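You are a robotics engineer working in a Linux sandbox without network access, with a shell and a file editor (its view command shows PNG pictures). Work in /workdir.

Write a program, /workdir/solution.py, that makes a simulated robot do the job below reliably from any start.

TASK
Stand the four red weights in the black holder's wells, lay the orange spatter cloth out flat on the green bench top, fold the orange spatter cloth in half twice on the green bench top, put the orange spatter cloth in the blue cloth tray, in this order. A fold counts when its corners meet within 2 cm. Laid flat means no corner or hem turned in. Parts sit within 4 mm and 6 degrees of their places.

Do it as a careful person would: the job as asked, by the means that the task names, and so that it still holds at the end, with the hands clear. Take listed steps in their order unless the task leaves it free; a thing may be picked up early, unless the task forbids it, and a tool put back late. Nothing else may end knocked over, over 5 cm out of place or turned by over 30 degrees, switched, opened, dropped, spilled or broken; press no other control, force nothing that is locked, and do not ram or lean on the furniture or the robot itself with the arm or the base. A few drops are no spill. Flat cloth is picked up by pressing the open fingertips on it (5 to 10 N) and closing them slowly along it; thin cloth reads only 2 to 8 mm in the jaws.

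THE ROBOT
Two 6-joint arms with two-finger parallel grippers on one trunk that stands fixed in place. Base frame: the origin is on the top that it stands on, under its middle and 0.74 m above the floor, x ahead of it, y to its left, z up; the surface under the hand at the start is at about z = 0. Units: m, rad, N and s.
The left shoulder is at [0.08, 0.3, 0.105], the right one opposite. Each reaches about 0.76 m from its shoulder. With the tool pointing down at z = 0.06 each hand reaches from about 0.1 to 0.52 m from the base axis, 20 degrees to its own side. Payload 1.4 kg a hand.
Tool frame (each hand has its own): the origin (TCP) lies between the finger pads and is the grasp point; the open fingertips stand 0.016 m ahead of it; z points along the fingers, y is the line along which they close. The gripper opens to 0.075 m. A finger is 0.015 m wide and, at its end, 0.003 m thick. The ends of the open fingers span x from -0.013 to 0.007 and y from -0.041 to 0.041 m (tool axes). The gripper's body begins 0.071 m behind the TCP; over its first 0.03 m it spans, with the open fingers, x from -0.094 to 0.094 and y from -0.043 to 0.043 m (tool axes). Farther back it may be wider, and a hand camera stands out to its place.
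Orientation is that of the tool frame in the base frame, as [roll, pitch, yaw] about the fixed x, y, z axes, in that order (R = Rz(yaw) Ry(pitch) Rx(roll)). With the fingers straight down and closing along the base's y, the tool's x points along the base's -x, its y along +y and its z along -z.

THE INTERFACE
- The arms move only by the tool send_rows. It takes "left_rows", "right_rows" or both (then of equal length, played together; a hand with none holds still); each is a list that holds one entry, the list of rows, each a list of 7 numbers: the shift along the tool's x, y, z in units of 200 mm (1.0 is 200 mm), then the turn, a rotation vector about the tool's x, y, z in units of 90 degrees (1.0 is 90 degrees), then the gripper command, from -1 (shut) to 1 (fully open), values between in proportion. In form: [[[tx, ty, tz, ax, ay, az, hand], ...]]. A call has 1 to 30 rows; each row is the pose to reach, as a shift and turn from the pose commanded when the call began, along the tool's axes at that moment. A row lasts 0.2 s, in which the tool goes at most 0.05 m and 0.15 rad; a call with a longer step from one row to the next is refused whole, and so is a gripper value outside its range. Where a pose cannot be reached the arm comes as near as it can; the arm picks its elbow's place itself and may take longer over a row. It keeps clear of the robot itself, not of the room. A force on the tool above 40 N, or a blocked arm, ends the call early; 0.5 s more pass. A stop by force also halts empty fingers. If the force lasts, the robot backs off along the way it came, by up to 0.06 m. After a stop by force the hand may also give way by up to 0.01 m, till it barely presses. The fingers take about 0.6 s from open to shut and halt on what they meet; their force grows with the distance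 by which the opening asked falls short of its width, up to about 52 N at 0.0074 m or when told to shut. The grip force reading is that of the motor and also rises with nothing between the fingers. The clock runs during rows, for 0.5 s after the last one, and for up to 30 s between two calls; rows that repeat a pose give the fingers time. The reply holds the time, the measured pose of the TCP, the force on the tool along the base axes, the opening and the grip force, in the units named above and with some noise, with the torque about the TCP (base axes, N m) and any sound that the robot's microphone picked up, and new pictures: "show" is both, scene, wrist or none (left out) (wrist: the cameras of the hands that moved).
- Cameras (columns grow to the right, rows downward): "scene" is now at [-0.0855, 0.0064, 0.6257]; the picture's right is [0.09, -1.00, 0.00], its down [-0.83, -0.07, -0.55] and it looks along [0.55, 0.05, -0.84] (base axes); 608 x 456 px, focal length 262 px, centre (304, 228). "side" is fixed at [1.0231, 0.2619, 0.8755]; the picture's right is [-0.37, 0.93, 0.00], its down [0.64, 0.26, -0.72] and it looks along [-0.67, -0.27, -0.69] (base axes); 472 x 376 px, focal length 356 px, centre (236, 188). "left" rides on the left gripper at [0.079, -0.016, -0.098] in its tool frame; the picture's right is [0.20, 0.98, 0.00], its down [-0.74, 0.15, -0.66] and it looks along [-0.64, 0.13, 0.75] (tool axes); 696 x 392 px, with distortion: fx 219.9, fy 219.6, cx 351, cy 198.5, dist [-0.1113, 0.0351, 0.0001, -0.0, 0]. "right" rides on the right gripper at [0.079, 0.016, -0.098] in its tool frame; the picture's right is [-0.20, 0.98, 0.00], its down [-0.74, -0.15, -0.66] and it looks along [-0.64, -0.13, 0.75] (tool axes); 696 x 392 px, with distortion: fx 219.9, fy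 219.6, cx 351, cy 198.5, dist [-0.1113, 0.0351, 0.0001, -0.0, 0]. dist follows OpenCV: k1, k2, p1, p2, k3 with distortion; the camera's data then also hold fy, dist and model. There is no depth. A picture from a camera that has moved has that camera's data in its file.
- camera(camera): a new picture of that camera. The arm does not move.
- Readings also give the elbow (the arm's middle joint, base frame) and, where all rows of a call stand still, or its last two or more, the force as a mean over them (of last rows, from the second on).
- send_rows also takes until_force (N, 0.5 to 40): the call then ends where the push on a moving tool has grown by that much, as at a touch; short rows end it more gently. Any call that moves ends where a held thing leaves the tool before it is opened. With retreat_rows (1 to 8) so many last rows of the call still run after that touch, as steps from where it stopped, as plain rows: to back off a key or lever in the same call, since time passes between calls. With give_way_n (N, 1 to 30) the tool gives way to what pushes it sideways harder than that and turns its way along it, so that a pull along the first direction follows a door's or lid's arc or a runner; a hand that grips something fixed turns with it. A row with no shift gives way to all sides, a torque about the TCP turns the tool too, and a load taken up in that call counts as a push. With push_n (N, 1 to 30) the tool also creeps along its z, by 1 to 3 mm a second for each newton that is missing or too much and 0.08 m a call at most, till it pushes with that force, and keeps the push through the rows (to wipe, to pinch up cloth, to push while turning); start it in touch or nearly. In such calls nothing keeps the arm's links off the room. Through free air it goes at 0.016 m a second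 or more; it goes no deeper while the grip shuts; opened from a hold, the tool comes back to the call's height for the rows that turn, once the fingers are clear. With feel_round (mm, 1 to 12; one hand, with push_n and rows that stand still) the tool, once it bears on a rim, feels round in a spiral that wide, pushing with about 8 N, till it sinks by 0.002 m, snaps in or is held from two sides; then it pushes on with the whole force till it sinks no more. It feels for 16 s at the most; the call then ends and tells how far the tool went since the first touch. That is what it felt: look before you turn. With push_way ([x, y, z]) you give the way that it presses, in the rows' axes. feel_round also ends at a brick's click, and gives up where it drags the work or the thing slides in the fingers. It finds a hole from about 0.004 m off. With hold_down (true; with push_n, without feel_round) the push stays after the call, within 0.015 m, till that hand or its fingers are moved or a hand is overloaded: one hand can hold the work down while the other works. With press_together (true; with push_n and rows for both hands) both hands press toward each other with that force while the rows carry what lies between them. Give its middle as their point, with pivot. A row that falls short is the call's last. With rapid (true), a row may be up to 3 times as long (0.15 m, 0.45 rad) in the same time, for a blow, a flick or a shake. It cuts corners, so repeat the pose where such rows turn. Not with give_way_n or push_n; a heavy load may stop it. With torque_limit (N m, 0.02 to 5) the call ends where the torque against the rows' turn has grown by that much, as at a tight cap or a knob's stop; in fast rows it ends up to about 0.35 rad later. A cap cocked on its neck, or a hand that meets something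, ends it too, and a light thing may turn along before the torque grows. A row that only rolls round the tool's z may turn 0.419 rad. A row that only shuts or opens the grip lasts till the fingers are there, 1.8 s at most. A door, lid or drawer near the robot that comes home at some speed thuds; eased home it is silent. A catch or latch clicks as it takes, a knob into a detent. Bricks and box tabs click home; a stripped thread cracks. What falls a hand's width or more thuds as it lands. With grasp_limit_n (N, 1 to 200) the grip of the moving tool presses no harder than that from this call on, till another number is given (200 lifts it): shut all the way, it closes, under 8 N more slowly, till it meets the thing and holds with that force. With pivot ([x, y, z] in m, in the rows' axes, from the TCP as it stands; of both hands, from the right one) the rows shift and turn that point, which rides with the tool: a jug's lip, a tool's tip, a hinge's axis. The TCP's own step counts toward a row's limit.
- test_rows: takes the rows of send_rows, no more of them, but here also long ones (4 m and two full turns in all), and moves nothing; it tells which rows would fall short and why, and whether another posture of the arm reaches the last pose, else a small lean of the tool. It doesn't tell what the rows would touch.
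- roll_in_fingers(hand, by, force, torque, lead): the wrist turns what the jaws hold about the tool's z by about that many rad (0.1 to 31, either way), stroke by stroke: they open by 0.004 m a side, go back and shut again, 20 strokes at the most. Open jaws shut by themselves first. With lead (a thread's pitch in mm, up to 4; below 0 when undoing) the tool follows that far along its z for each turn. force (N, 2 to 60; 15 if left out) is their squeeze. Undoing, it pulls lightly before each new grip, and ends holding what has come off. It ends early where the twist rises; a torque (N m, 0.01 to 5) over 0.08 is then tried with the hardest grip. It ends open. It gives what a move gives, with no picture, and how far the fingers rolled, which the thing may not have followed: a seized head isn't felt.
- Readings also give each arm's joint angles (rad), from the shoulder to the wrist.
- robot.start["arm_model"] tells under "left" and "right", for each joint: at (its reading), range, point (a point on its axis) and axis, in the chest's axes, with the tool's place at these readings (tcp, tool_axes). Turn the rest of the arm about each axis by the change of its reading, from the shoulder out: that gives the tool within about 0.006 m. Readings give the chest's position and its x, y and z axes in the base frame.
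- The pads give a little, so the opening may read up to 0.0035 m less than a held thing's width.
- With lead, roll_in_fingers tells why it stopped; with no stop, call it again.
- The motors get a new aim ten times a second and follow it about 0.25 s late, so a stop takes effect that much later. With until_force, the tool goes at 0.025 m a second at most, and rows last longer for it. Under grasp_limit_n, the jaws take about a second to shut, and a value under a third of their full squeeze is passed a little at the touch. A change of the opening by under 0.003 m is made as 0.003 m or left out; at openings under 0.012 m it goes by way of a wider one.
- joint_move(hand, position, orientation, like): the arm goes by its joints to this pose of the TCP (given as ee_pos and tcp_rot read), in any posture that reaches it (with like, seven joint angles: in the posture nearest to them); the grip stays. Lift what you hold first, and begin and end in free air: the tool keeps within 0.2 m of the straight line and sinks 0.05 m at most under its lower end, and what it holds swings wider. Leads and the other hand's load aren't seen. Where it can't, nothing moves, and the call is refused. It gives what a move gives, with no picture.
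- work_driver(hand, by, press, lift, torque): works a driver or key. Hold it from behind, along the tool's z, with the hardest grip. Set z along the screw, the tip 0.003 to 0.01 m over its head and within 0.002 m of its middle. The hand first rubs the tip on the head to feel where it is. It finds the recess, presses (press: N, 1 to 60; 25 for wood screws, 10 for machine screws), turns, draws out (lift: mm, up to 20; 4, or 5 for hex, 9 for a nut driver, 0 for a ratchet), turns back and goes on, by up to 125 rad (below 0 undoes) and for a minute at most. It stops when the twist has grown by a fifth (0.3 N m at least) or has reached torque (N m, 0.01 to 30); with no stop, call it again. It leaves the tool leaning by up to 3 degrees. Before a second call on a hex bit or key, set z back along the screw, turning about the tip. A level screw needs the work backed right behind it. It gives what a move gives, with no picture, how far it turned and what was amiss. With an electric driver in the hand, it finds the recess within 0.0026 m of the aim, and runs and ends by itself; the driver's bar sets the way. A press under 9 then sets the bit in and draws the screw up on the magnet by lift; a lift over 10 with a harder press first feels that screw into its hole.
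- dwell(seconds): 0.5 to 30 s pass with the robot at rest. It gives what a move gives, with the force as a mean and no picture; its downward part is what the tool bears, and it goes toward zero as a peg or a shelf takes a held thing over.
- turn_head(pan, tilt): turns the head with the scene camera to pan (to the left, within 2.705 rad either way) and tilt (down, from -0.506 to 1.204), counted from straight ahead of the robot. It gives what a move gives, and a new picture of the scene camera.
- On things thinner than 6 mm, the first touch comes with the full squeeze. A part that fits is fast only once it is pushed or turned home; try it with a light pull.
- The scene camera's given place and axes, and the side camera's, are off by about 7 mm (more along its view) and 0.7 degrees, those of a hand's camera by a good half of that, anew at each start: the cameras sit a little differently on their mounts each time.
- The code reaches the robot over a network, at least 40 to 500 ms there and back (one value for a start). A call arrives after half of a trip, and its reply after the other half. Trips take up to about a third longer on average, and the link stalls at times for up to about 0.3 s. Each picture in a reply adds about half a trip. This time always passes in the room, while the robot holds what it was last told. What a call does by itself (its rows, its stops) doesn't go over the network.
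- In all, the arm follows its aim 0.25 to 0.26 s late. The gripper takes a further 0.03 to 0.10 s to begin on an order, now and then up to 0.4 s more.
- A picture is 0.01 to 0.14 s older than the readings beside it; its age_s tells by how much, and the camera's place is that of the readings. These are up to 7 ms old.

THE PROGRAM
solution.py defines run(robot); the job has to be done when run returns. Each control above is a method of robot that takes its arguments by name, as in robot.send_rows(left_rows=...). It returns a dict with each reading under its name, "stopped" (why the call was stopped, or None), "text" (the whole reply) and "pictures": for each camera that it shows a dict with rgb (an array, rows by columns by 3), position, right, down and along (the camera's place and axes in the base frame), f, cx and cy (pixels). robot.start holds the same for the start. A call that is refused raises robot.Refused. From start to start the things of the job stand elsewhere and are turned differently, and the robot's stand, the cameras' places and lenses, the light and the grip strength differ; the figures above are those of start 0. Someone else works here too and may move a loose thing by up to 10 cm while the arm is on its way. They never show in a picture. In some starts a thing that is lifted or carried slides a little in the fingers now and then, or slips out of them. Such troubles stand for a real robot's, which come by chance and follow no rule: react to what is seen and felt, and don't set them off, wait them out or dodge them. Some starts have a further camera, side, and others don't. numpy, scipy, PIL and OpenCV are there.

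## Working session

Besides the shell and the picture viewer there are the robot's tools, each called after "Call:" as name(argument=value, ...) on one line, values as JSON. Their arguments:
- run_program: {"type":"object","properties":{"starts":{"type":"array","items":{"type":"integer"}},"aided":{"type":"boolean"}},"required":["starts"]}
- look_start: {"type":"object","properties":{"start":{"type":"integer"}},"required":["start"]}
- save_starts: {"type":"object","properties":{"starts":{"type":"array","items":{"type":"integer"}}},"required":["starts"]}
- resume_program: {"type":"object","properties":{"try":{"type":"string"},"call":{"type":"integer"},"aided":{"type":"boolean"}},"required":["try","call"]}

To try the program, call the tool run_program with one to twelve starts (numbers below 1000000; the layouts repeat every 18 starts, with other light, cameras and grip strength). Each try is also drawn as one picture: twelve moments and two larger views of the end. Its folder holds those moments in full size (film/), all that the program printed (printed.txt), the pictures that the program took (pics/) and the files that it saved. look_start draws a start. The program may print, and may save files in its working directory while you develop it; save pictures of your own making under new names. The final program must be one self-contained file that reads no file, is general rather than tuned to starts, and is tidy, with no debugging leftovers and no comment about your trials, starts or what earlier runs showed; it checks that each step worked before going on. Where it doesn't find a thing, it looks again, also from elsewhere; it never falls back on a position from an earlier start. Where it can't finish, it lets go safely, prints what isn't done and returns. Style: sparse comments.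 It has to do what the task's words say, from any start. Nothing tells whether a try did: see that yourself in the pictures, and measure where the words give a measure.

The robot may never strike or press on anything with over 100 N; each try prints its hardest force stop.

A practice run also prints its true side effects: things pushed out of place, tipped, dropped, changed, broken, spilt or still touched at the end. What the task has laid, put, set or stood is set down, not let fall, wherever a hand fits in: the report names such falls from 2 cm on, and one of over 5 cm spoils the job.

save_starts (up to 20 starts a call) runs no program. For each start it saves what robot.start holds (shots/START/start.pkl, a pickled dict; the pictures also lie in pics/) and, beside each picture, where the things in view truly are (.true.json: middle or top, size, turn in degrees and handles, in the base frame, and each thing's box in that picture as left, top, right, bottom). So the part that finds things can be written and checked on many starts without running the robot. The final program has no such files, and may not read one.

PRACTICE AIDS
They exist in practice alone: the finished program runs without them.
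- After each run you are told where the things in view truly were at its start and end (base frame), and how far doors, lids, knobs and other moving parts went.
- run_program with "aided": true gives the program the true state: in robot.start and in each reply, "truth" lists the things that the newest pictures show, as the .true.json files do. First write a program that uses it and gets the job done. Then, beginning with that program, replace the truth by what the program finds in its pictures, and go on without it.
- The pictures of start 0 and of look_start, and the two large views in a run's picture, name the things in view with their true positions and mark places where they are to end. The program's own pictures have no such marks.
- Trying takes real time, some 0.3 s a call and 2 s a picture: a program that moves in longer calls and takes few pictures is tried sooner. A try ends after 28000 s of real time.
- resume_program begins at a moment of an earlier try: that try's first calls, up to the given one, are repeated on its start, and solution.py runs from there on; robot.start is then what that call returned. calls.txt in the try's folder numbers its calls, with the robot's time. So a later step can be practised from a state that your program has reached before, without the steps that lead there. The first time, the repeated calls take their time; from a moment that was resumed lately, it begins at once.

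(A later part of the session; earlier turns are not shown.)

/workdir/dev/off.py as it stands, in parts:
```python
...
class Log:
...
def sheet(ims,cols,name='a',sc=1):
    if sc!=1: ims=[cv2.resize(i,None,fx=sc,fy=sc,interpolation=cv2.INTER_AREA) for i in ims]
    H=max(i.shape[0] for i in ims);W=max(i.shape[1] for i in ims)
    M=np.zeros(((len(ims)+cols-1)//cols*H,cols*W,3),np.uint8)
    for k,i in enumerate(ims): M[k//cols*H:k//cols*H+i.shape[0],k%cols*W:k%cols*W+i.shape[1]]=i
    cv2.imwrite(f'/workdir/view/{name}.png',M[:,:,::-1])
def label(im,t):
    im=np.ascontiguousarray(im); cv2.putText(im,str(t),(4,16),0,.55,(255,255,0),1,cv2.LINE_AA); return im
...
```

```bash
cd /workdir/dev; cat ../src/4_weights.py; sed -n '28,42p' ../runs/067_start192/calls.txt; grep "TRUE" ../runs/067_start198/dbg.txt | sed -n '5,7p' | cut -c1-200; grep "^\[\(19[1-9]\|20[0-9]\|21[0-5]\) " ../runs/067_start198/dbg.txt | grep "TURNED\|MISSES\|true\|held" | cut -c1-170
```

```text
# ---------------------------------------------------------------- weights

CARRY_HEIGHT = .037


class Weights:
    """Stands the weights in the wells, one at a time, guided by the hand's camera."""

    def __init__(self, rig, bench):
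        self.rig, self.bench, self.arm = rig, bench, bench.holder_arm
        self.seated, self.tried = set(), []
        self.foot = self.lean = None

    def stand_all(self):
        rig = self.rig
        for _ in range(24):
            rig.park(*rig.arms)
            found = self.find(self.bench.survey(), 20)
            wells = self.bench.wells
            self.seated = {k for k in self.seated if any(norm(xy - wells[k]) < .02 for xy in found)}
            if len(self.seated) == 4:
                return
            try:
                loose = self.loose(found) or self.search()
                if loose:
                    xy = min(loose, key=lambda xy: norm(xy - self.bench.holder[:2]) + .1 * self.tries_at(xy))
                    self.fetch(xy, found)
            except Stopped:
                rig.rise(self.arm)
        raise Unfinished('not all weights stand in the wells')

    def find(self, view, least):
        found = []
        for blob in view.blobs('red', least):
            high, low = (np.median(view.on_level(blob, z), 0) for z in (.02, .01))
            if norm(low - self.bench.holder[:2]) < .6:
                found.append(high if self.on_holder(high) else low)
        return found

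    def on_holder(self, xy):
        return outside(self.bench.holder, HOLDER.top[0], xy) < .008

    def tries_at(self, xy):
        return sum(norm(xy - other) < .025 for other in self.tried)

    def loose(self, found):
        return [xy for xy in found if all(norm(xy - self.bench.wells[k]) > .02 for k in self.seated)]

    def search(self):
        arm = self.arm
        for heading in (-.5, 0., .5, 1.):
            heading *= -arm.side
            step = at(arm.base + .36 * towards(heading), .15), tool(heading, .3)
            loose = self.loose(self.find(self.rig.go(arm, *self.rig.route(arm, *step), look=True), 60))
            if loose:
                return loose
        return []

    def axes_at(self, xy):
        """The hand's axes, swivelled where its camera would meet the arm's base."""
        arm = self.arm
        options = [tool(arm.heading(xy) + swivel * arm.side, self.lean) for swivel in (0, -.5, .5, -1., 1., -1.4, 1.4)]
        inner = at(xy - .008 * unit(xy - arm.base), KNOB_HEIGHT)
        return next((R for R in options if arm.has_room(inner, R)), options[0])

    def hand_at(self, xy, z, back=0.):
        R = self.axes_at(xy)
        return at(xy, z) - back * R[:, 2], R

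    def holding_at(self, xy, z):
        R = self.axes_at(xy)
        return at(xy, z) - R @ self.foot, R

    def lean_for(self, xy):
        for self.lean in np.arange(.07, 1.9, .07):
            if all(self.arm.reaches(*self.hand_at(xy + .01 * unit(xy - self.arm.base), z)) for z in (.03, .09)):
                return
        raise Unfinished('a weight is out of reach')

    def fetch(self, xy, found):
        rig, arm, tries = self.rig, self.arm, self.tries_at(xy)
        self.tried.append(xy)
        for attempt in range(4):
            self.lean_for(xy)
            steps = rig.route(arm, *self.hand_at(xy, KNOB_HEIGHT, .055))
            view = rig.go(arm, *steps[-1 if attempt else 0:], Step(jaw=.052), look=True)
            near = self.loose(self.find(view, 120))
            if not near:
                return
            xy, aimed = min(near, key=lambda other: norm(other - xy)), xy
            if norm(xy - aimed) < .015:
                break
        else:
            return
        wells = self.bench.wells
        if self.on_holder(xy):
            if not self.check(view, norm(wells - xy).argmin()):
                self.pull_out(xy, *posture_of(view, xy, WELL_FLOOR), tries)
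            return
        foot, count = self.foot_in(view, xy)
        if count < 12 or tries % 2:
            centre, axis = posture_of(view, xy, 0.)
            if axis[2] < .5:
                cramped = outside(self.bench.holder, HOLDER.top[0], centre[:2]) < .04
                return self.move_aside(centre, axis, 0.) if tries % 3 == 2 * (not cramped) else self.stand_up(centre, axis)
        others = [other for other in found + near if norm(other - xy) > .03]
        rest = np.mean(self.loose(others) + [xy], 0)
        free = [k for k in set(range(4)) - self.seated if arm.reaches(*self.hand_at(wells[k], KNOB_HEIGHT + WELL_FLOOR))]
        if not self.grip(foot):
            return
        if free:
            k = max(free, key=lambda k: norm(wells[k] - rest))
            self.carry(wells[k], others)
            self.seat(k)
        else:
            self.set_aside()

    def pull_out(self, xy, centre, axis, tries):
        """Takes a weight off the holder: by its disc if it lies, by its knob if it is wedged in a well."""
        if (axis[2] < .7) != (tries % 3 == 2):
            return self.move_aside(centre, axis, WELL_FLOOR)
        for lean in .01, 0., -.01:
            if self.grip(at(xy + lean * unit(xy - self.arm.base), WELL_FLOOR + .004), .005):
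                return self.set_aside()

    def move_aside(self, centre, axis, ground):
        self.close_on(centre, axis, 200.)
        self.foot = self.arm.goal[1].T @ (at(centre, ground) - self.arm.pose[0])
        return self.set_aside() if self.arm.width > DISC_HEIGHT else self.release()

    def stand_up(self, centre, axis):
        """Lifted by its knob in a light grip, a lying weight swings upright."""
        rig, arm = self.rig, self.arm
        try:
            self.close_on(centre + .034 * axis, axis, 4.5)
            p, inward = arm.goal[0], at(-.025 * unit(axis[:2]), 0)
            rig.go(arm, Step(at(p + inward / 2, .058), pace=.01), Step(at(p + inward, .062), pace=.01), Step(rows=3),
                   Step(at(p + inward, .045), pace=.006), rest=2)
        finally:
            rig.grip([arm], [.045, .045], 200.)
        self.release()

    def close_on(self, point, axis, force):
        """Shuts the fingers' ends on a point of a fallen weight, across its axis."""
        arm = self.arm
        roll = wrap(2 * (bearing(axis) - arm.heading(point))) / 2
        options = [tool(arm.heading(point), lean, roll + more) for lean in np.arange(0, .9, .1) for more in (0, -np.pi, np.pi)]
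        R = next((R for R in options if all(arm.reaches(point - back * R[:, 2], R) for back in (0., .05))), options[0])
        self.rig.go(arm, Step(point - .06 * R[:, 2], R, .058), rest=0)
        self.approach(point - .009 * R[:, 2], R)
        self.rig.grip([arm], [0.] * 3, force)

    @staticmethod
    def foot_in(view, xy):
        """A standing weight's foot, and how well it fits; its size in the picture tells how far the arm has sagged."""
        foot, count = fit_outlines(lambda x: [(view, disc_outline(x, view.place))], at(xy, .003), np.array([.008, .008, .004]),
                                   (6, 4, 2), search=10)
        return foot + (view.place - foot) * (np.clip(foot[2], -.001, .011) - foot[2]) / (view.place[2] - foot[2]), count[0]

    def approach(self, goal, R):
        aim = goal
        for _ in range(2):
            self.rig.go(self.arm, Step(aim - .025 * R[:, 2], R), Step(aim, pace=.01), rest=2)
            miss = goal - self.arm.pose[0]
            if norm(miss) < .0035:
                break
            aim = aim + miss

    def grip(self, foot, tolerance=.0025):
        rig, arm = self.rig, self.arm
        self.approach(*self.hand_at(foot[:2], foot[2] + KNOB_HEIGHT))
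        rig.go(arm, Step(jaw=.02, rows=3), Step(jaw=0., rows=3))
        p, R = arm.pose
        self.foot = R.T @ (foot - p) * [1, 0, 1]
        if abs(arm.width - KNOB_WIDTH) > tolerance:
            self.release()
            return False
        return True

    def carry(self, goal, others):
        """Goes round the other things, low over the bench, and over them only if there is no way round."""
        arm, view = self.arm, self.bench.view
        start = arm.pose[0][:2]
        cloth = np.argwhere(view.masks['orange'][::3, ::3])[:, ::-1] * 3.
        things = np.vstack([view.on_level(cloth, .02), np.reshape(others, (-1, 2))])
        things = things[norm(things - start) < .5]
        wanted = min(.044, norm(things - start).min(initial=1.) - .002)
        inner = min(.18, norm(np.array([start, goal]) - arm.base).min() - .012)
        grid = np.mgrid[-.2:.21:.02, -.2:.21:.02].reshape(2, -1).T + (start + goal) / 2
        paths = [[goal]] + [[via, goal] for via in grid[np.argsort(norm(grid - start) + norm(grid - goal))]]
        for path in paths:
            if all(gap_to_path(things, a, b) > wanted and gap_to_path(arm.base[None], a, b) > inner
                   and arm.reaches(*self.holding_at(b, CARRY_HEIGHT)) for a, b in zip([start] + path, path)):
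                z = CARRY_HEIGHT
                break
        else:
            path, z = [goal], .062
        self.rig.go(arm, Step(arm.goal[0] + UP * (z - (arm.goal[0] + arm.goal[1] @ self.foot)[2]), pace=.015),
                    *(Step(*self.holding_at(xy, z), pace=.025) for xy in path))
        if arm.width < KNOB_WIDTH / 2:
            raise Stopped('the weight slipped out')

    def set_aside(self):
        rig, arm = self.rig, self.arm
        chart = Chart(self.bench.view)
        spots = np.array([arm.base + reach * towards(heading)
                          for reach in (.24, .3, .36, .42) for heading in np.arange(-1.1, 1.15, .1)])
        spot = spots[np.argmax(np.minimum(chart.room(chart['green'] > .5, spots), .06) - .05 * norm(spots - arm.pose[0][:2]))]
        self.carry(spot, self.bench.wells[list(self.seated)])
        rig.go(arm, Step(*self.holding_at(spot, 0.), press=7., pace=.008), rest=3)
        self.release()

    def release(self):
        p, R = self.arm.goal
        return self.rig.go(self.arm, Step(press=0., rows=2), Step(jaw=min(OPEN, self.arm.width + .024), rows=4), Step(p + .015 * UP, pace=.01),
                           Step(p + .015 * UP - .03 * R[:, 2]), look=True)

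    def holder_in(self, view):
        """The wells' floors as this picture shows them."""
        guess = np.r_[self.bench.holder, 0.]
        x, count = fit_outlines(lambda x: [(view, box_outline(HOLDER, x[:3], view.place, x[3]))], guess,
                                np.array([.004, .004, .015, .002]), (8, 4, 2))
        x = x if count[0] >= 12 else guess
        return np.c_[wells_of(x), np.full(4, x[3] + WELL_FLOOR)]

    def offset(self, view, k):
        """From the held weight's foot to the floor of its well; None if it does not hang upright."""
        well = self.holder_in(view)[k]
        p, R = view.hand
        foot, count = fit_outlines(lambda x: [(view, disc_outline(x, view.place))], p + R @ self.foot, .003, (5, 3, 2),
                                   search=16)
        if count[0] >= 10:
            self.foot = R.T @ (foot - p)
        return well - (p + R @ self.foot) if count[0] >= 7 else None

    def seat(self, k):
        """Each correction comes down the same way again, so that the joints' friction repeats itself."""
        rig, arm = self.rig, self.arm
        depth, out = HOLDER.height - WELL_FLOOR, unit(self.bench.wells[k] - arm.base)
        aim, R = self.holding_at(self.bench.wells[k], HOLDER.height + .006)
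        swing, lead = at(.006 * across(out), .02), at(.0013 * out + .0005 * arm.side * across(out), 0)
        looks = misses = 0
        while looks < 8 and misses < 3:
            view = rig.go(arm, Step(aim + swing, R, press=0.), Step(aim + .012 * UP, pace=.005), Step(aim, pace=.005),
                          rest=2, look=True)
            offset = self.offset(view, k)
            if offset is None:
                break
            offset = offset + lead
            aim = aim + offset + (depth + .005) * UP
            if norm(offset[:2]) > .0011 + .0002 * looks or offset[2] > -depth - .0015:
                looks += 1
                continue
            seated = arm.pose[0] + offset
            rig.go(arm, Step(arm.goal[0] + at(offset[:2] / 2, offset[2]), pace=.005), rest=2)
            pushed = arm.pose[0] - seated
            if pushed[2] < .4 * depth:
                self.check(self.release(), k)
                return
            looks, misses = 0, misses + 1
            lead[:2] += np.clip(pushed[:2] / 3, -.0012, .0012)
            self.straighten()
        self.set_aside()

    def straighten(self):
        """A weight that has met a well's rim hangs tilted; pressing it on the holder's middle rights it."""
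        arm = self.arm
        p, R = self.holding_at(self.bench.holder[:2], HOLDER.height)
        self.rig.go(arm, Step(at(arm.goal[0], p[2] + .018), pace=.01), Step(p + .018 * UP, R, pace=.02),
                    Step(p, pace=.006), Step(press=7., rows=2), Step(rows=2), Step(p + .02 * UP, press=0., pace=.01))

    def check(self, view, k):
        """An upright weight fills its well with red, but for the part that its knob hides."""
        well = self.holder_in(view)[k]
        xy, count = fit_outlines(lambda x: [(view, disc_outline(at(x, well[2]), view.place, sunk=True))],
                                 well[:2], .004, (5, 3))
        chart = Chart(view, well[2] + DISC_HEIGHT, .0005, xy - .03, xy + .03)
        red = chart.points(np.argwhere(chart['red'] > .5)[:, ::-1]) - xy
        if count[0] >= 12 and norm(xy - well[:2]) < .004 and .55 < len(red) * chart.cell ** 2 / (np.pi * DISC_RADIUS ** 2) < .96:
            if norm(red.mean(0) - .005 * unit(view.place[:2] - xy)) < .003:
                self.seated.add(k)
        return k in self.seated
28 75.4 s camera
29 81.6 s send_rows
30 82.8 s send_rows
31 84.6 s send_rows
32 87.4 s send_rows
33 89.9 s send_rows
34 91.3 s send_rows
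35 93.4 s send_rows
36 97.6 s send_rows
37 98.5 s joint_move
38 98.5 s camera
39 103.5 s send_rows
40 105.4 s send_rows
41 108.2 s send_rows
42 111.2 s send_rows
[191 519]    TRUE [[0.571, -0.219, 0.002], [0.567, 0.188, 0.001], [0.157, 0.19, 0.008], [0.156, -0.217, 0.004]] 0.98 gaps [407 407 410 415 577 582]
[215 573]    TRUE [[0.523, -0.223, 0.003], [0.509, 0.174, 0.003], [0.524, 0.192, 0.001], [0.526, -0.223, 0.001]] 0.51 gaps [  4  24 397 397 415 415]
[220 597]    TRUE [[0.157, -0.154, 0.003], [0.554, -0.141, 0.003], [0.572, -0.157, 0.001], [0.158, -0.157, 0.001]] 0.51 gaps [  4  24 396 397 414 415]
[193 527]    TURNED 2 7
[193 527]    TURNED 3 4
[193 527]    TURNED 0 0
[193 527]    TURNED 1 5
[195 531]    true misses [[0.571, -0.219, 0.002], [0.567, 0.188, 0.001], [0.157, 0.19, 0.008], [0.156, -0.217, 0.004]]
[195 531]    MISSES 0.000 {'left': [-0.6, 2.2], 'right': [5.6, -0.2]}
[197 535]    true misses [[0.571, -0.219, 0.002], [0.567, 0.188, 0.001], [0.157, 0.19, 0.008], [0.156, -0.217, 0.004]]
[197 535]    MISSES 0.000 {'left': [-0.5, 1.3], 'right': [-0.1, 0.5]}
[199 538]    true misses [[0.558, -0.224, 0.001], [0.555, 0.19, 0.001], [0.165, 0.195, 0.008], [0.165, -0.22, 0.003]]
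[199 538]    MISSES 0.022 {'left': [-0.4, -0.0], 'right': [2.1, 0.0]}
[201 541]    true misses [[0.56, -0.223, 0.002], [0.555, 0.19, 0.001], [0.165, 0.195, 0.008], [0.165, -0.22, 0.003]]
[201 541]    MISSES 0.022 {'left': [-0.5, -0.0], 'right': [-3.5, -0.0]}
[203 545]    true misses [[0.56, -0.223, 0.002], [0.555, 0.19, 0.001], [0.165, 0.195, 0.008], [0.165, -0.22, 0.003]]
[203 545]    MISSES 0.022 {'left': [-0.6, -0.0], 'right': [1.0, 0.0]}
[206 550]    held [('left', 0.0023), ('right', 0.0023)]
[207 550]    true pinched [[0.546, -0.226, 0.002], [0.549, 0.189, 0.001], [0.172, 0.195, 0.007], [0.173, -0.22, 0.003]] 0.91
[208 553]    held [('left', 0.0023), ('right', 0.0023)]
[209 553]    true hanging [[0.411, -0.22, 0.063], [0.415, 0.175, 0.079], [0.404, 0.191, 0.062], [0.404, -0.219, 0.058]] 0.1
[210 558]    held [('left', 0.0023), ('right', 0.0023)]
[211 563]    held [('left', 0.0023), ('right', 0.0023)]
```

```bash
cd /workdir/dev; cat > t_w.py <<'E'
from off import *
L=Log('/workdir/runs/067_start192'); ims=[]
for i,e in enumerate(L.log):
    r=e['reply']
    if 28<=e['n']<=34 or 88<=e['n']<=94:
        w=[t for t in r.get('truth',[]) if 'weight' in t['name']]
        print(e['n'],e['name'],r.get('t'),np.round(r.get('right_ee_pos',[0]),3),np.round(r.get('right_tcp_rot',[0]),2),r.get('right_width'),r.get('right_grip_force'),[{k:v for k,v in t.items() if k not in('name','box')} for t in w if t['centre'][1]>-.23])
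        if 'right' in r.get('pictures',{}): ims.append(label(cv2.resize(r['pictures']['right']['rgb'][60:392,150:560],None,fx=1.2,fy=1.2),str(e['n'])))
sheet(ims[:9],3)
E
python3 t_w.py | cut -c1-330
```

```text
28 camera None [0] [0] None None [{'centre': [0.236, -0.199, 0.017], 'size': [0.04, 0.04, 0.046], 'yaw': -43.0, 'tilt': 108, 'foot_top_z': [-0.017, 0.05]}]
29 send_rows 81.6 [ 0.245 -0.189  0.096] [ 3.11  0.11 -2.68] 0.0522 0.1 [{'centre': [0.236, -0.199, 0.017], 'size': [0.04, 0.04, 0.046], 'yaw': -43.0, 'tilt': 108, 'foot_top_z': [-0.017, 0.05]}]
30 send_rows 82.8 [ 0.213 -0.201  0.071] [ 3.1   0.04 -2.77] 0.0583 0.1 [{'centre': [0.236, -0.199, 0.017], 'size': [0.04, 0.04, 0.046], 'yaw': -43.0, 'tilt': 108, 'foot_top_z': [-0.017, 0.05]}]
31 send_rows 84.6 [ 0.214 -0.199  0.02 ] [ 3.1   0.05 -2.78] 0.0583 0.0 [{'centre': [0.236, -0.199, 0.017], 'size': [0.04, 0.04, 0.046], 'yaw': -43.0, 'tilt': 108, 'foot_top_z': [-0.017, 0.05]}]
32 send_rows 87.4 [ 0.214 -0.2    0.02 ] [ 3.1   0.04 -2.78] 0.0352 4.7 [{'centre': [0.235, -0.199, 0.016], 'size': [0.04, 0.04, 0.046], 'yaw': -43.0, 'tilt': 108, 'foot_top_z': [-0.017, 0.05]}]
33 send_rows 89.9 [ 0.221 -0.197  0.05 ] [ 3.11  0.03 -2.78] 0.0053 0.0 [{'centre': [0.236, -0.199, 0.017], 'size': [0.04, 0.04, 0.046], 'yaw': -43.0, 'tilt': 108, 'foot_top_z': [-0.017, 0.05]}]
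34 send_rows 91.3 [ 0.221 -0.197  0.05 ] [ 3.1   0.03 -2.78] 0.0445 0.1 [{'centre': [0.236, -0.199, 0.017], 'size': [0.04, 0.04, 0.046], 'yaw': -43.0, 'tilt': 108, 'foot_top_z': [-0.017, 0.05]}]
88 camera None [0] [0] None None [{'centre': [0.303, -0.163, 0.017], 'size': [0.04, 0.04, 0.046], 'yaw': -36.0, 'tilt': 108, 'foot_top_z': [-0.017, 0.05]}]
89 send_rows 228.1 [ 0.314 -0.149  0.096] [ 3.11  0.12 -2.66] 0.0517 0.0 [{'centre': [0.303, -0.163, 0.017], 'size': [0.04, 0.04, 0.046], 'yaw': -36.0, 'tilt': 108, 'foot_top_z': [-0.017, 0.05]}]
90 send_rows 229.3 [ 0.282 -0.168  0.07 ] [ 3.11  0.04 -2.64] 0.0578 0.1 [{'centre': [0.303, -0.163, 0.017], 'size': [0.04, 0.04, 0.046], 'yaw': -36.0, 'tilt': 108, 'foot_top_z': [-0.017, 0.05]}]
91 send_rows 231.2 [ 0.283 -0.166  0.018] [ 3.11  0.05 -2.62] 0.0578 0.0 [{'centre': [0.303, -0.163, 0.017], 'size': [0.04, 0.04, 0.046], 'yaw': -36.0, 'tilt': 108, 'foot_top_z': [-0.017, 0.05]}]
92 send_rows 234.0 [ 0.283 -0.166  0.018] [ 3.11  0.05 -2.62] 0.0357 6.9 [{'centre': [0.303, -0.162, 0.016], 'size': [0.04, 0.04, 0.046], 'yaw': -36.0, 'tilt': 108, 'foot_top_z': [-0.017, 0.05]}]
93 send_rows 235.6 [ 0.289 -0.163  0.046] [ 3.11  0.04 -2.62] 0.0195 0.0 [{'centre': [0.303, -0.162, 0.017], 'size': [0.04, 0.04, 0.046], 'yaw': -36.0, 'tilt': 108, 'foot_top_z': [-0.017, 0.05]}]
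94 send_rows 236.8 [ 0.289 -0.163  0.046] [ 3.11  0.04 -2.62] 0.0445 0.2 [{'centre': [0.303, -0.162, 0.017], 'size': [0.04, 0.04, 0.046], 'yaw': -36.0, 'tilt': 108, 'foot_top_z': [-0.017, 0.05]}]
```

View /workdir/view/a.png

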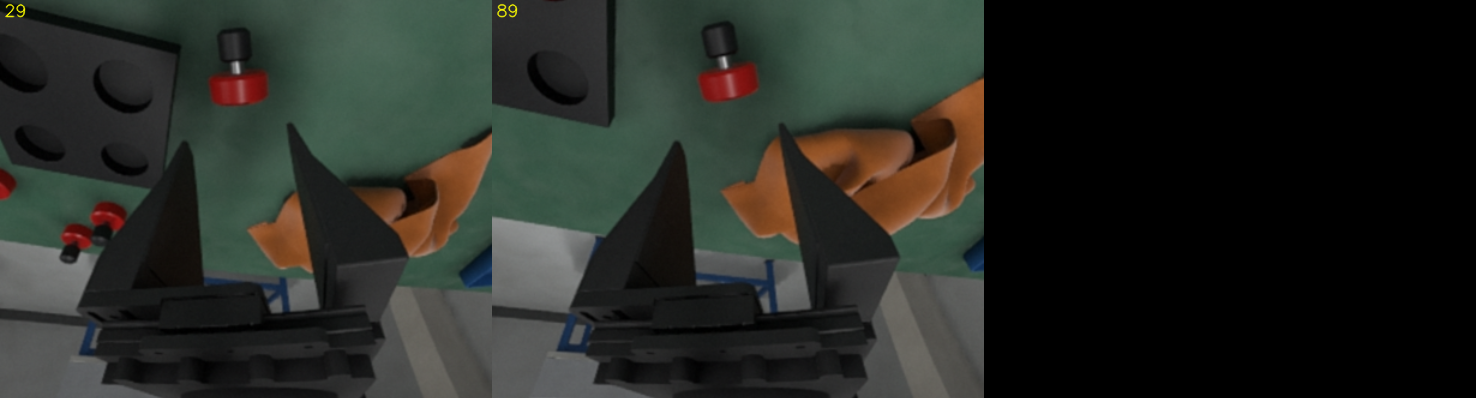

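```bash
cd /workdir; wc -l src/*; cat src/5_hands.py
```

```text
  357 src/1_core.py
  272 src/2_vision.py
  100 src/2_vision_cloth.py
  171 src/3_setup.py
  284 src/4_weights.py
  201 src/5_hands.py
  476 src/6_cloth.py
   22 src/7_main.py
 1883 total


# ---------------------------------------------------------------- handling cloth

PRESS = 10.


class Hands:
    """Pinching, carrying and letting go of cloth."""

    def __init__(self, rig):
        self.rig = rig
        self.roll = {}
        self.twist = {}  # a held corner: from the way in which the cloth leaves the fingers to the hand's heading

    @staticmethod
    def holds(arm):
        return arm.jaw == 0 and arm.width > .0002

    @staticmethod
    def toe(R):
        """The lowest point of the fingers' ends, from the TCP."""
        return R @ [.001 - .006 * np.clip(R[2, 0] / .08, -1, 1), 0., TIP]

    def touching(self, point, R, height=0.):
        return at(point, height) - self.toe(R)

    def can_touch(self, arm, point, R):
        clear = min(norm(point), norm(point - arm.base)) > .155 and norm(point - self.rig.other(arm).base) > .19
        return clear and all(arm.reaches(self.touching(point, R, height), R) for height in (0., .04))

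    def stance(self, arm, point, wanted, slack):
        """Cost and axes of a hand of about this heading, with both fingertips on the bench and some reach to spare."""
        options = []
        for heading in wanted + np.arange(-slack, slack + .01, .15):
            outward = np.cos(heading - arm.heading(point))
            if outward > -.4:
                options += [(abs(heading - wanted) + .6 * abs(lean) + .1 * (1 - outward) + .5 * (not spare), spare, heading,
                             lean * np.sign(outward)) for lean in np.arange(-.4, .75, .1) for spare in (0., .025)]
        for cost, spare, heading, lean in sorted(options):
            R = tool(heading, lean)
            if self.can_touch(arm, point + spare * unit(point - arm.base), R) and self.can_touch(arm, point, R):
                return cost, R
        return np.inf, None

    def upright(self, arm, point, heading, least=-.6):
        """The least leaning axes with which the fingertips touch a point."""
        for lean in sorted(np.arange(least, .75, .1), key=abs):
            if self.can_touch(arm, point, tool(heading, lean)):
                return tool(heading, lean)
        raise Stopped('out of reach')

    @staticmethod
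    def nearest_axes(arm, p, roll):
        """The tool's axes at p with the least lean and about this roll."""
        leans = np.arange(-.6, 1.9, .07)
        leans = leans[np.argsort(np.abs(leans - max(0., 3 * p[2] - .35) - .01))]
        for wanted in (roll, np.copysign(1.1, roll)):
            for lean in leans:
                R = tool(arm.heading(p), lean, wanted)
                if arm.reaches(p, R):
                    return R
        return tool(arm.heading(p), np.clip(3 * p[2] + .5, 0, 1.4), np.clip(roll, -1.4, 1.4))

    def hover(self, grips, height=.05):
        """Brings the open hands over their grips, each a point and the tool's axes; gives their pictures."""
        self.rig.move({arm: self.rig.route(arm, self.touching(point, R, height), R)[:-1]
                       + [Step(self.touching(point, R, height), R, OPEN)] for arm, (point, R) in grips.items()}, look=True)
        return self.rig.views

    def standing(self, arm, view=None):
        """The point between the pressed fingertips: by the readings, or by the nearer finger in a scene picture."""
        p, R = arm.pose
        point, way = (p + self.toe(R))[:2], unit(R[:2, 1]) * np.sign(R[0, 1])
        if view is None:
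            return point
        toe = find_toe(view, point - (arm.jaw / 2 + .003) * way, way)
        return None if toe is None else toe + (arm.jaw / 2 + .004) * way

    def press_on(self, aims, jaw):
        self.rig.move({arm: [Step(press=0.), Step(arm.goal[0] + .012 * UP), Step(rows=2)] * bool(arm.press) + [
            Step(jaw=jaw), Step(self.touching(*aim, .012), aim[1], press=0., pace=.012),
            Step(self.touching(*aim), pace=.007), Step(press=PRESS, rows=3)] for arm, aim in aims.items()})

    def settle(self, aims, jaw, misses, slack, tries):
        """Presses on again with the hands that misses() finds off their places."""
        for _ in range(tries):
            off = {arm: (aims[arm][0] + miss, aims[arm][1]) for arm, miss in misses().items()
                   if abs(miss @ aims[arm][1][:2, 1]) > slack or norm(miss) > .007}
            if not off:
                return
            aims.update(off)
            self.press_on(off, jaw)

    def work_jaws(self, aims, jaws, force=200.):
        try:
            self.rig.grip(aims, jaws, force)
        except Stopped:
            self.rig.move({arm: [Step(self.touching(*aim), aim[1], press=PRESS), Step(rows=3)] for arm, aim in aims.items()})

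    def pinch(self, grips, jaw, forces=(40., 45.), widths=(.0003, .02), misses=None):
        """Gathers a ridge between the pressed fingertips, centred by misses() at first and again halfway, since fingers slip."""
        aims, opening = dict(grips), jaw
        self.press_on(aims, jaw)
        if misses:
            self.settle(aims, jaw, lambda: misses(0.), .002, 3)
            opening = .55 * jaw
            self.work_jaws(aims, np.linspace(jaw, opening, 6)[1:])
            self.settle(aims, opening, lambda: misses(jaw - opening), .0015, 3)
        else:
            self.settle(aims, jaw, lambda: {arm: grips[arm][0] - self.standing(arm) for arm in grips}, .0035, 1)
        self.work_jaws(aims, np.arange(.016, opening - .003, .007)[::-1])
        for force in forces:
            self.work_jaws(aims, [0., 0.], force)
        if not all(widths[0] < arm.width < widths[1] for arm in grips):
            self.work_jaws(aims, [jaw / 2, jaw])
        self.rig.move({arm: [Step(press=0.), Step(self.touching(*aim, .025), pace=.012)] for arm, aim in aims.items()}, rest=0)
        for arm, (point, R) in grips.items():
            self.roll[arm] = wrap(bearing(-R[:, 0]) - arm.heading(point))
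        self.confirm(grips)

    def confirm(self, arms):
        if not all(self.holds(arm) for arm in arms):
            raise Stopped('the cloth is not in the fingers')

    def carry(self, *legs, pace=.035, rest=0, rapid=False):
        """Each leg gives each arm a place, and the bearing in which the cloth leaves its fingers there, or None."""
        plans = {arm: [] for arm in legs[0]}
        for goals in legs:
            starts = {arm: (steps[-1].p if steps else arm.goal[0], self.roll[arm]) for arm, steps in plans.items()}
            shares = np.linspace(0, 1, 2 + int(max(norm(goals[arm][0] - starts[arm][0]) for arm in goals) / .07))[1:]
            for arm, (goal, body) in goals.items():
                start, roll = starts[arm]
                if body is not None:
                    self.roll[arm] = np.clip(wrap(body + self.twist[arm] - arm.heading(goal)), -1.6, 1.6)
                path = [(start + share * (goal - start), roll + share * (self.roll[arm] - roll)) for share in shares]
                plans[arm] += [Step(p, self.nearest_axes(arm, p, roll), press=0., pace=pace) for p, roll in path]
        self.rig.move(plans, rest=rest, rapid=rapid)
        self.confirm(plans)

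    def carry_both(self, path, y, span, behind=0., **options):
        """Takes two corners abreast along a path of x and z."""
        self.carry(*({arm: (np.array([x, y + arm.side * span / 2, z]), -arm.side * (np.pi / 2 + behind))
                      for arm in self.rig.arms} for x, z in path), **options)

    def stretch(self, x, y, z):
        """Draws the hands apart until the cloth holds them back, but not so far as to skew it; gives their distance."""
        left, right = self.rig.arms
        span = np.clip(norm(left.pose[0] - right.pose[0]) - .03, .2, .475)
        self.carry_both([(x, z)], y, span)
        while span < .505:
            span = min(span + .03, .505)
            self.carry_both([(x, z)], y, span, pace=.012, rest=1)
            if span - norm(left.pose[0] - right.pose[0]) > .017:
                break
        return norm(left.pose[0] - right.pose[0])

    @staticmethod
    def least_lean(span):
        """Hands that are close together lean apart."""
        return .37 if span < .25 else -.5

    def abreast(self, centre, yaw, span, tilt, pace=.03):
        """Steps for two hands that hold a fold across the yaw, with their fingers tilted towards it."""
        steps, line, least = {}, -across(towards(yaw)), self.least_lean(span)
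        changes = sorted(itertools.product(np.arange(-.8, .85, .1), np.arange(least, least + 1.05, .1)),
                         key=lambda change: abs(change[0]) + 1.5 * abs(change[1]))
        for arm in self.rig.arms:
            p = np.array(centre) - at(arm.side * span / 2 * line, 0)
            options = [turn(at(line, 0) * (tilt + more)) @ tool(bearing(line * arm.side), lean) for more, lean in changes]
            steps[arm] = Step(p, next((R for R in options if arm.reaches(p, R)), options[0]), press=0., pace=pace)
        return steps

    def together(self, *steps, rest=0):
        self.rig.move({arm: [step[arm] for step in steps] for arm in self.rig.arms}, rest=rest)
        self.confirm(self.rig.arms)

    def let_go(self, *arms):
        self.rig.move({arm: [Step(jaw=.055, rows=4), Step(arm.goal[0] + .04 * UP - .04 * arm.goal[1][:, 2])] for arm in arms},
                      rest=0)

    def stroke(self, arm, path, spots, least_lean=-.6):
        """Fingertip poses that follow a spot of the cloth along its path; the first of the spots that is within reach."""
        for spot, swivel in itertools.product(spots, (0., .5, -.5, 1., -1., 1.5, -1.5)):
            points = np.array([pose[:2] + turn(UP * pose[2])[:2, :2] @ spot for pose in path])
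            headings = path[:, 2] - path[:, 2].mean() + arm.heading(points.mean(0)) * min(1., np.ptp(path[:, 2])) + swivel
            with suppress(Stopped):
                return [(point, self.upright(arm, point, heading, least_lean)) for point, heading in zip(points, headings)]
        return None

    def slide(self, strokes, jaw=0.):
        """Drags the cloth along the bench under the fingertips."""
        if not all(strokes.values()):
            raise Stopped('out of reach')
        plans = {}
        for arm, poses in strokes.items():
            plans[arm] = self.rig.route(arm, self.touching(*poses[0], .04), poses[0][1]) + [
                Step(jaw=jaw, rows=2), Step(self.touching(*poses[0]), pace=.01), Step(press=5., rows=2),
                *(Step(self.touching(*pose), pose[1], pace=.012) for pose in poses[1:]),
                Step(rows=2), Step(press=0.), Step(self.touching(*poses[-1], .04), pace=.02), Step(jaw=max(jaw, .02))]
        self.rig.move(plans, rest=0)
```

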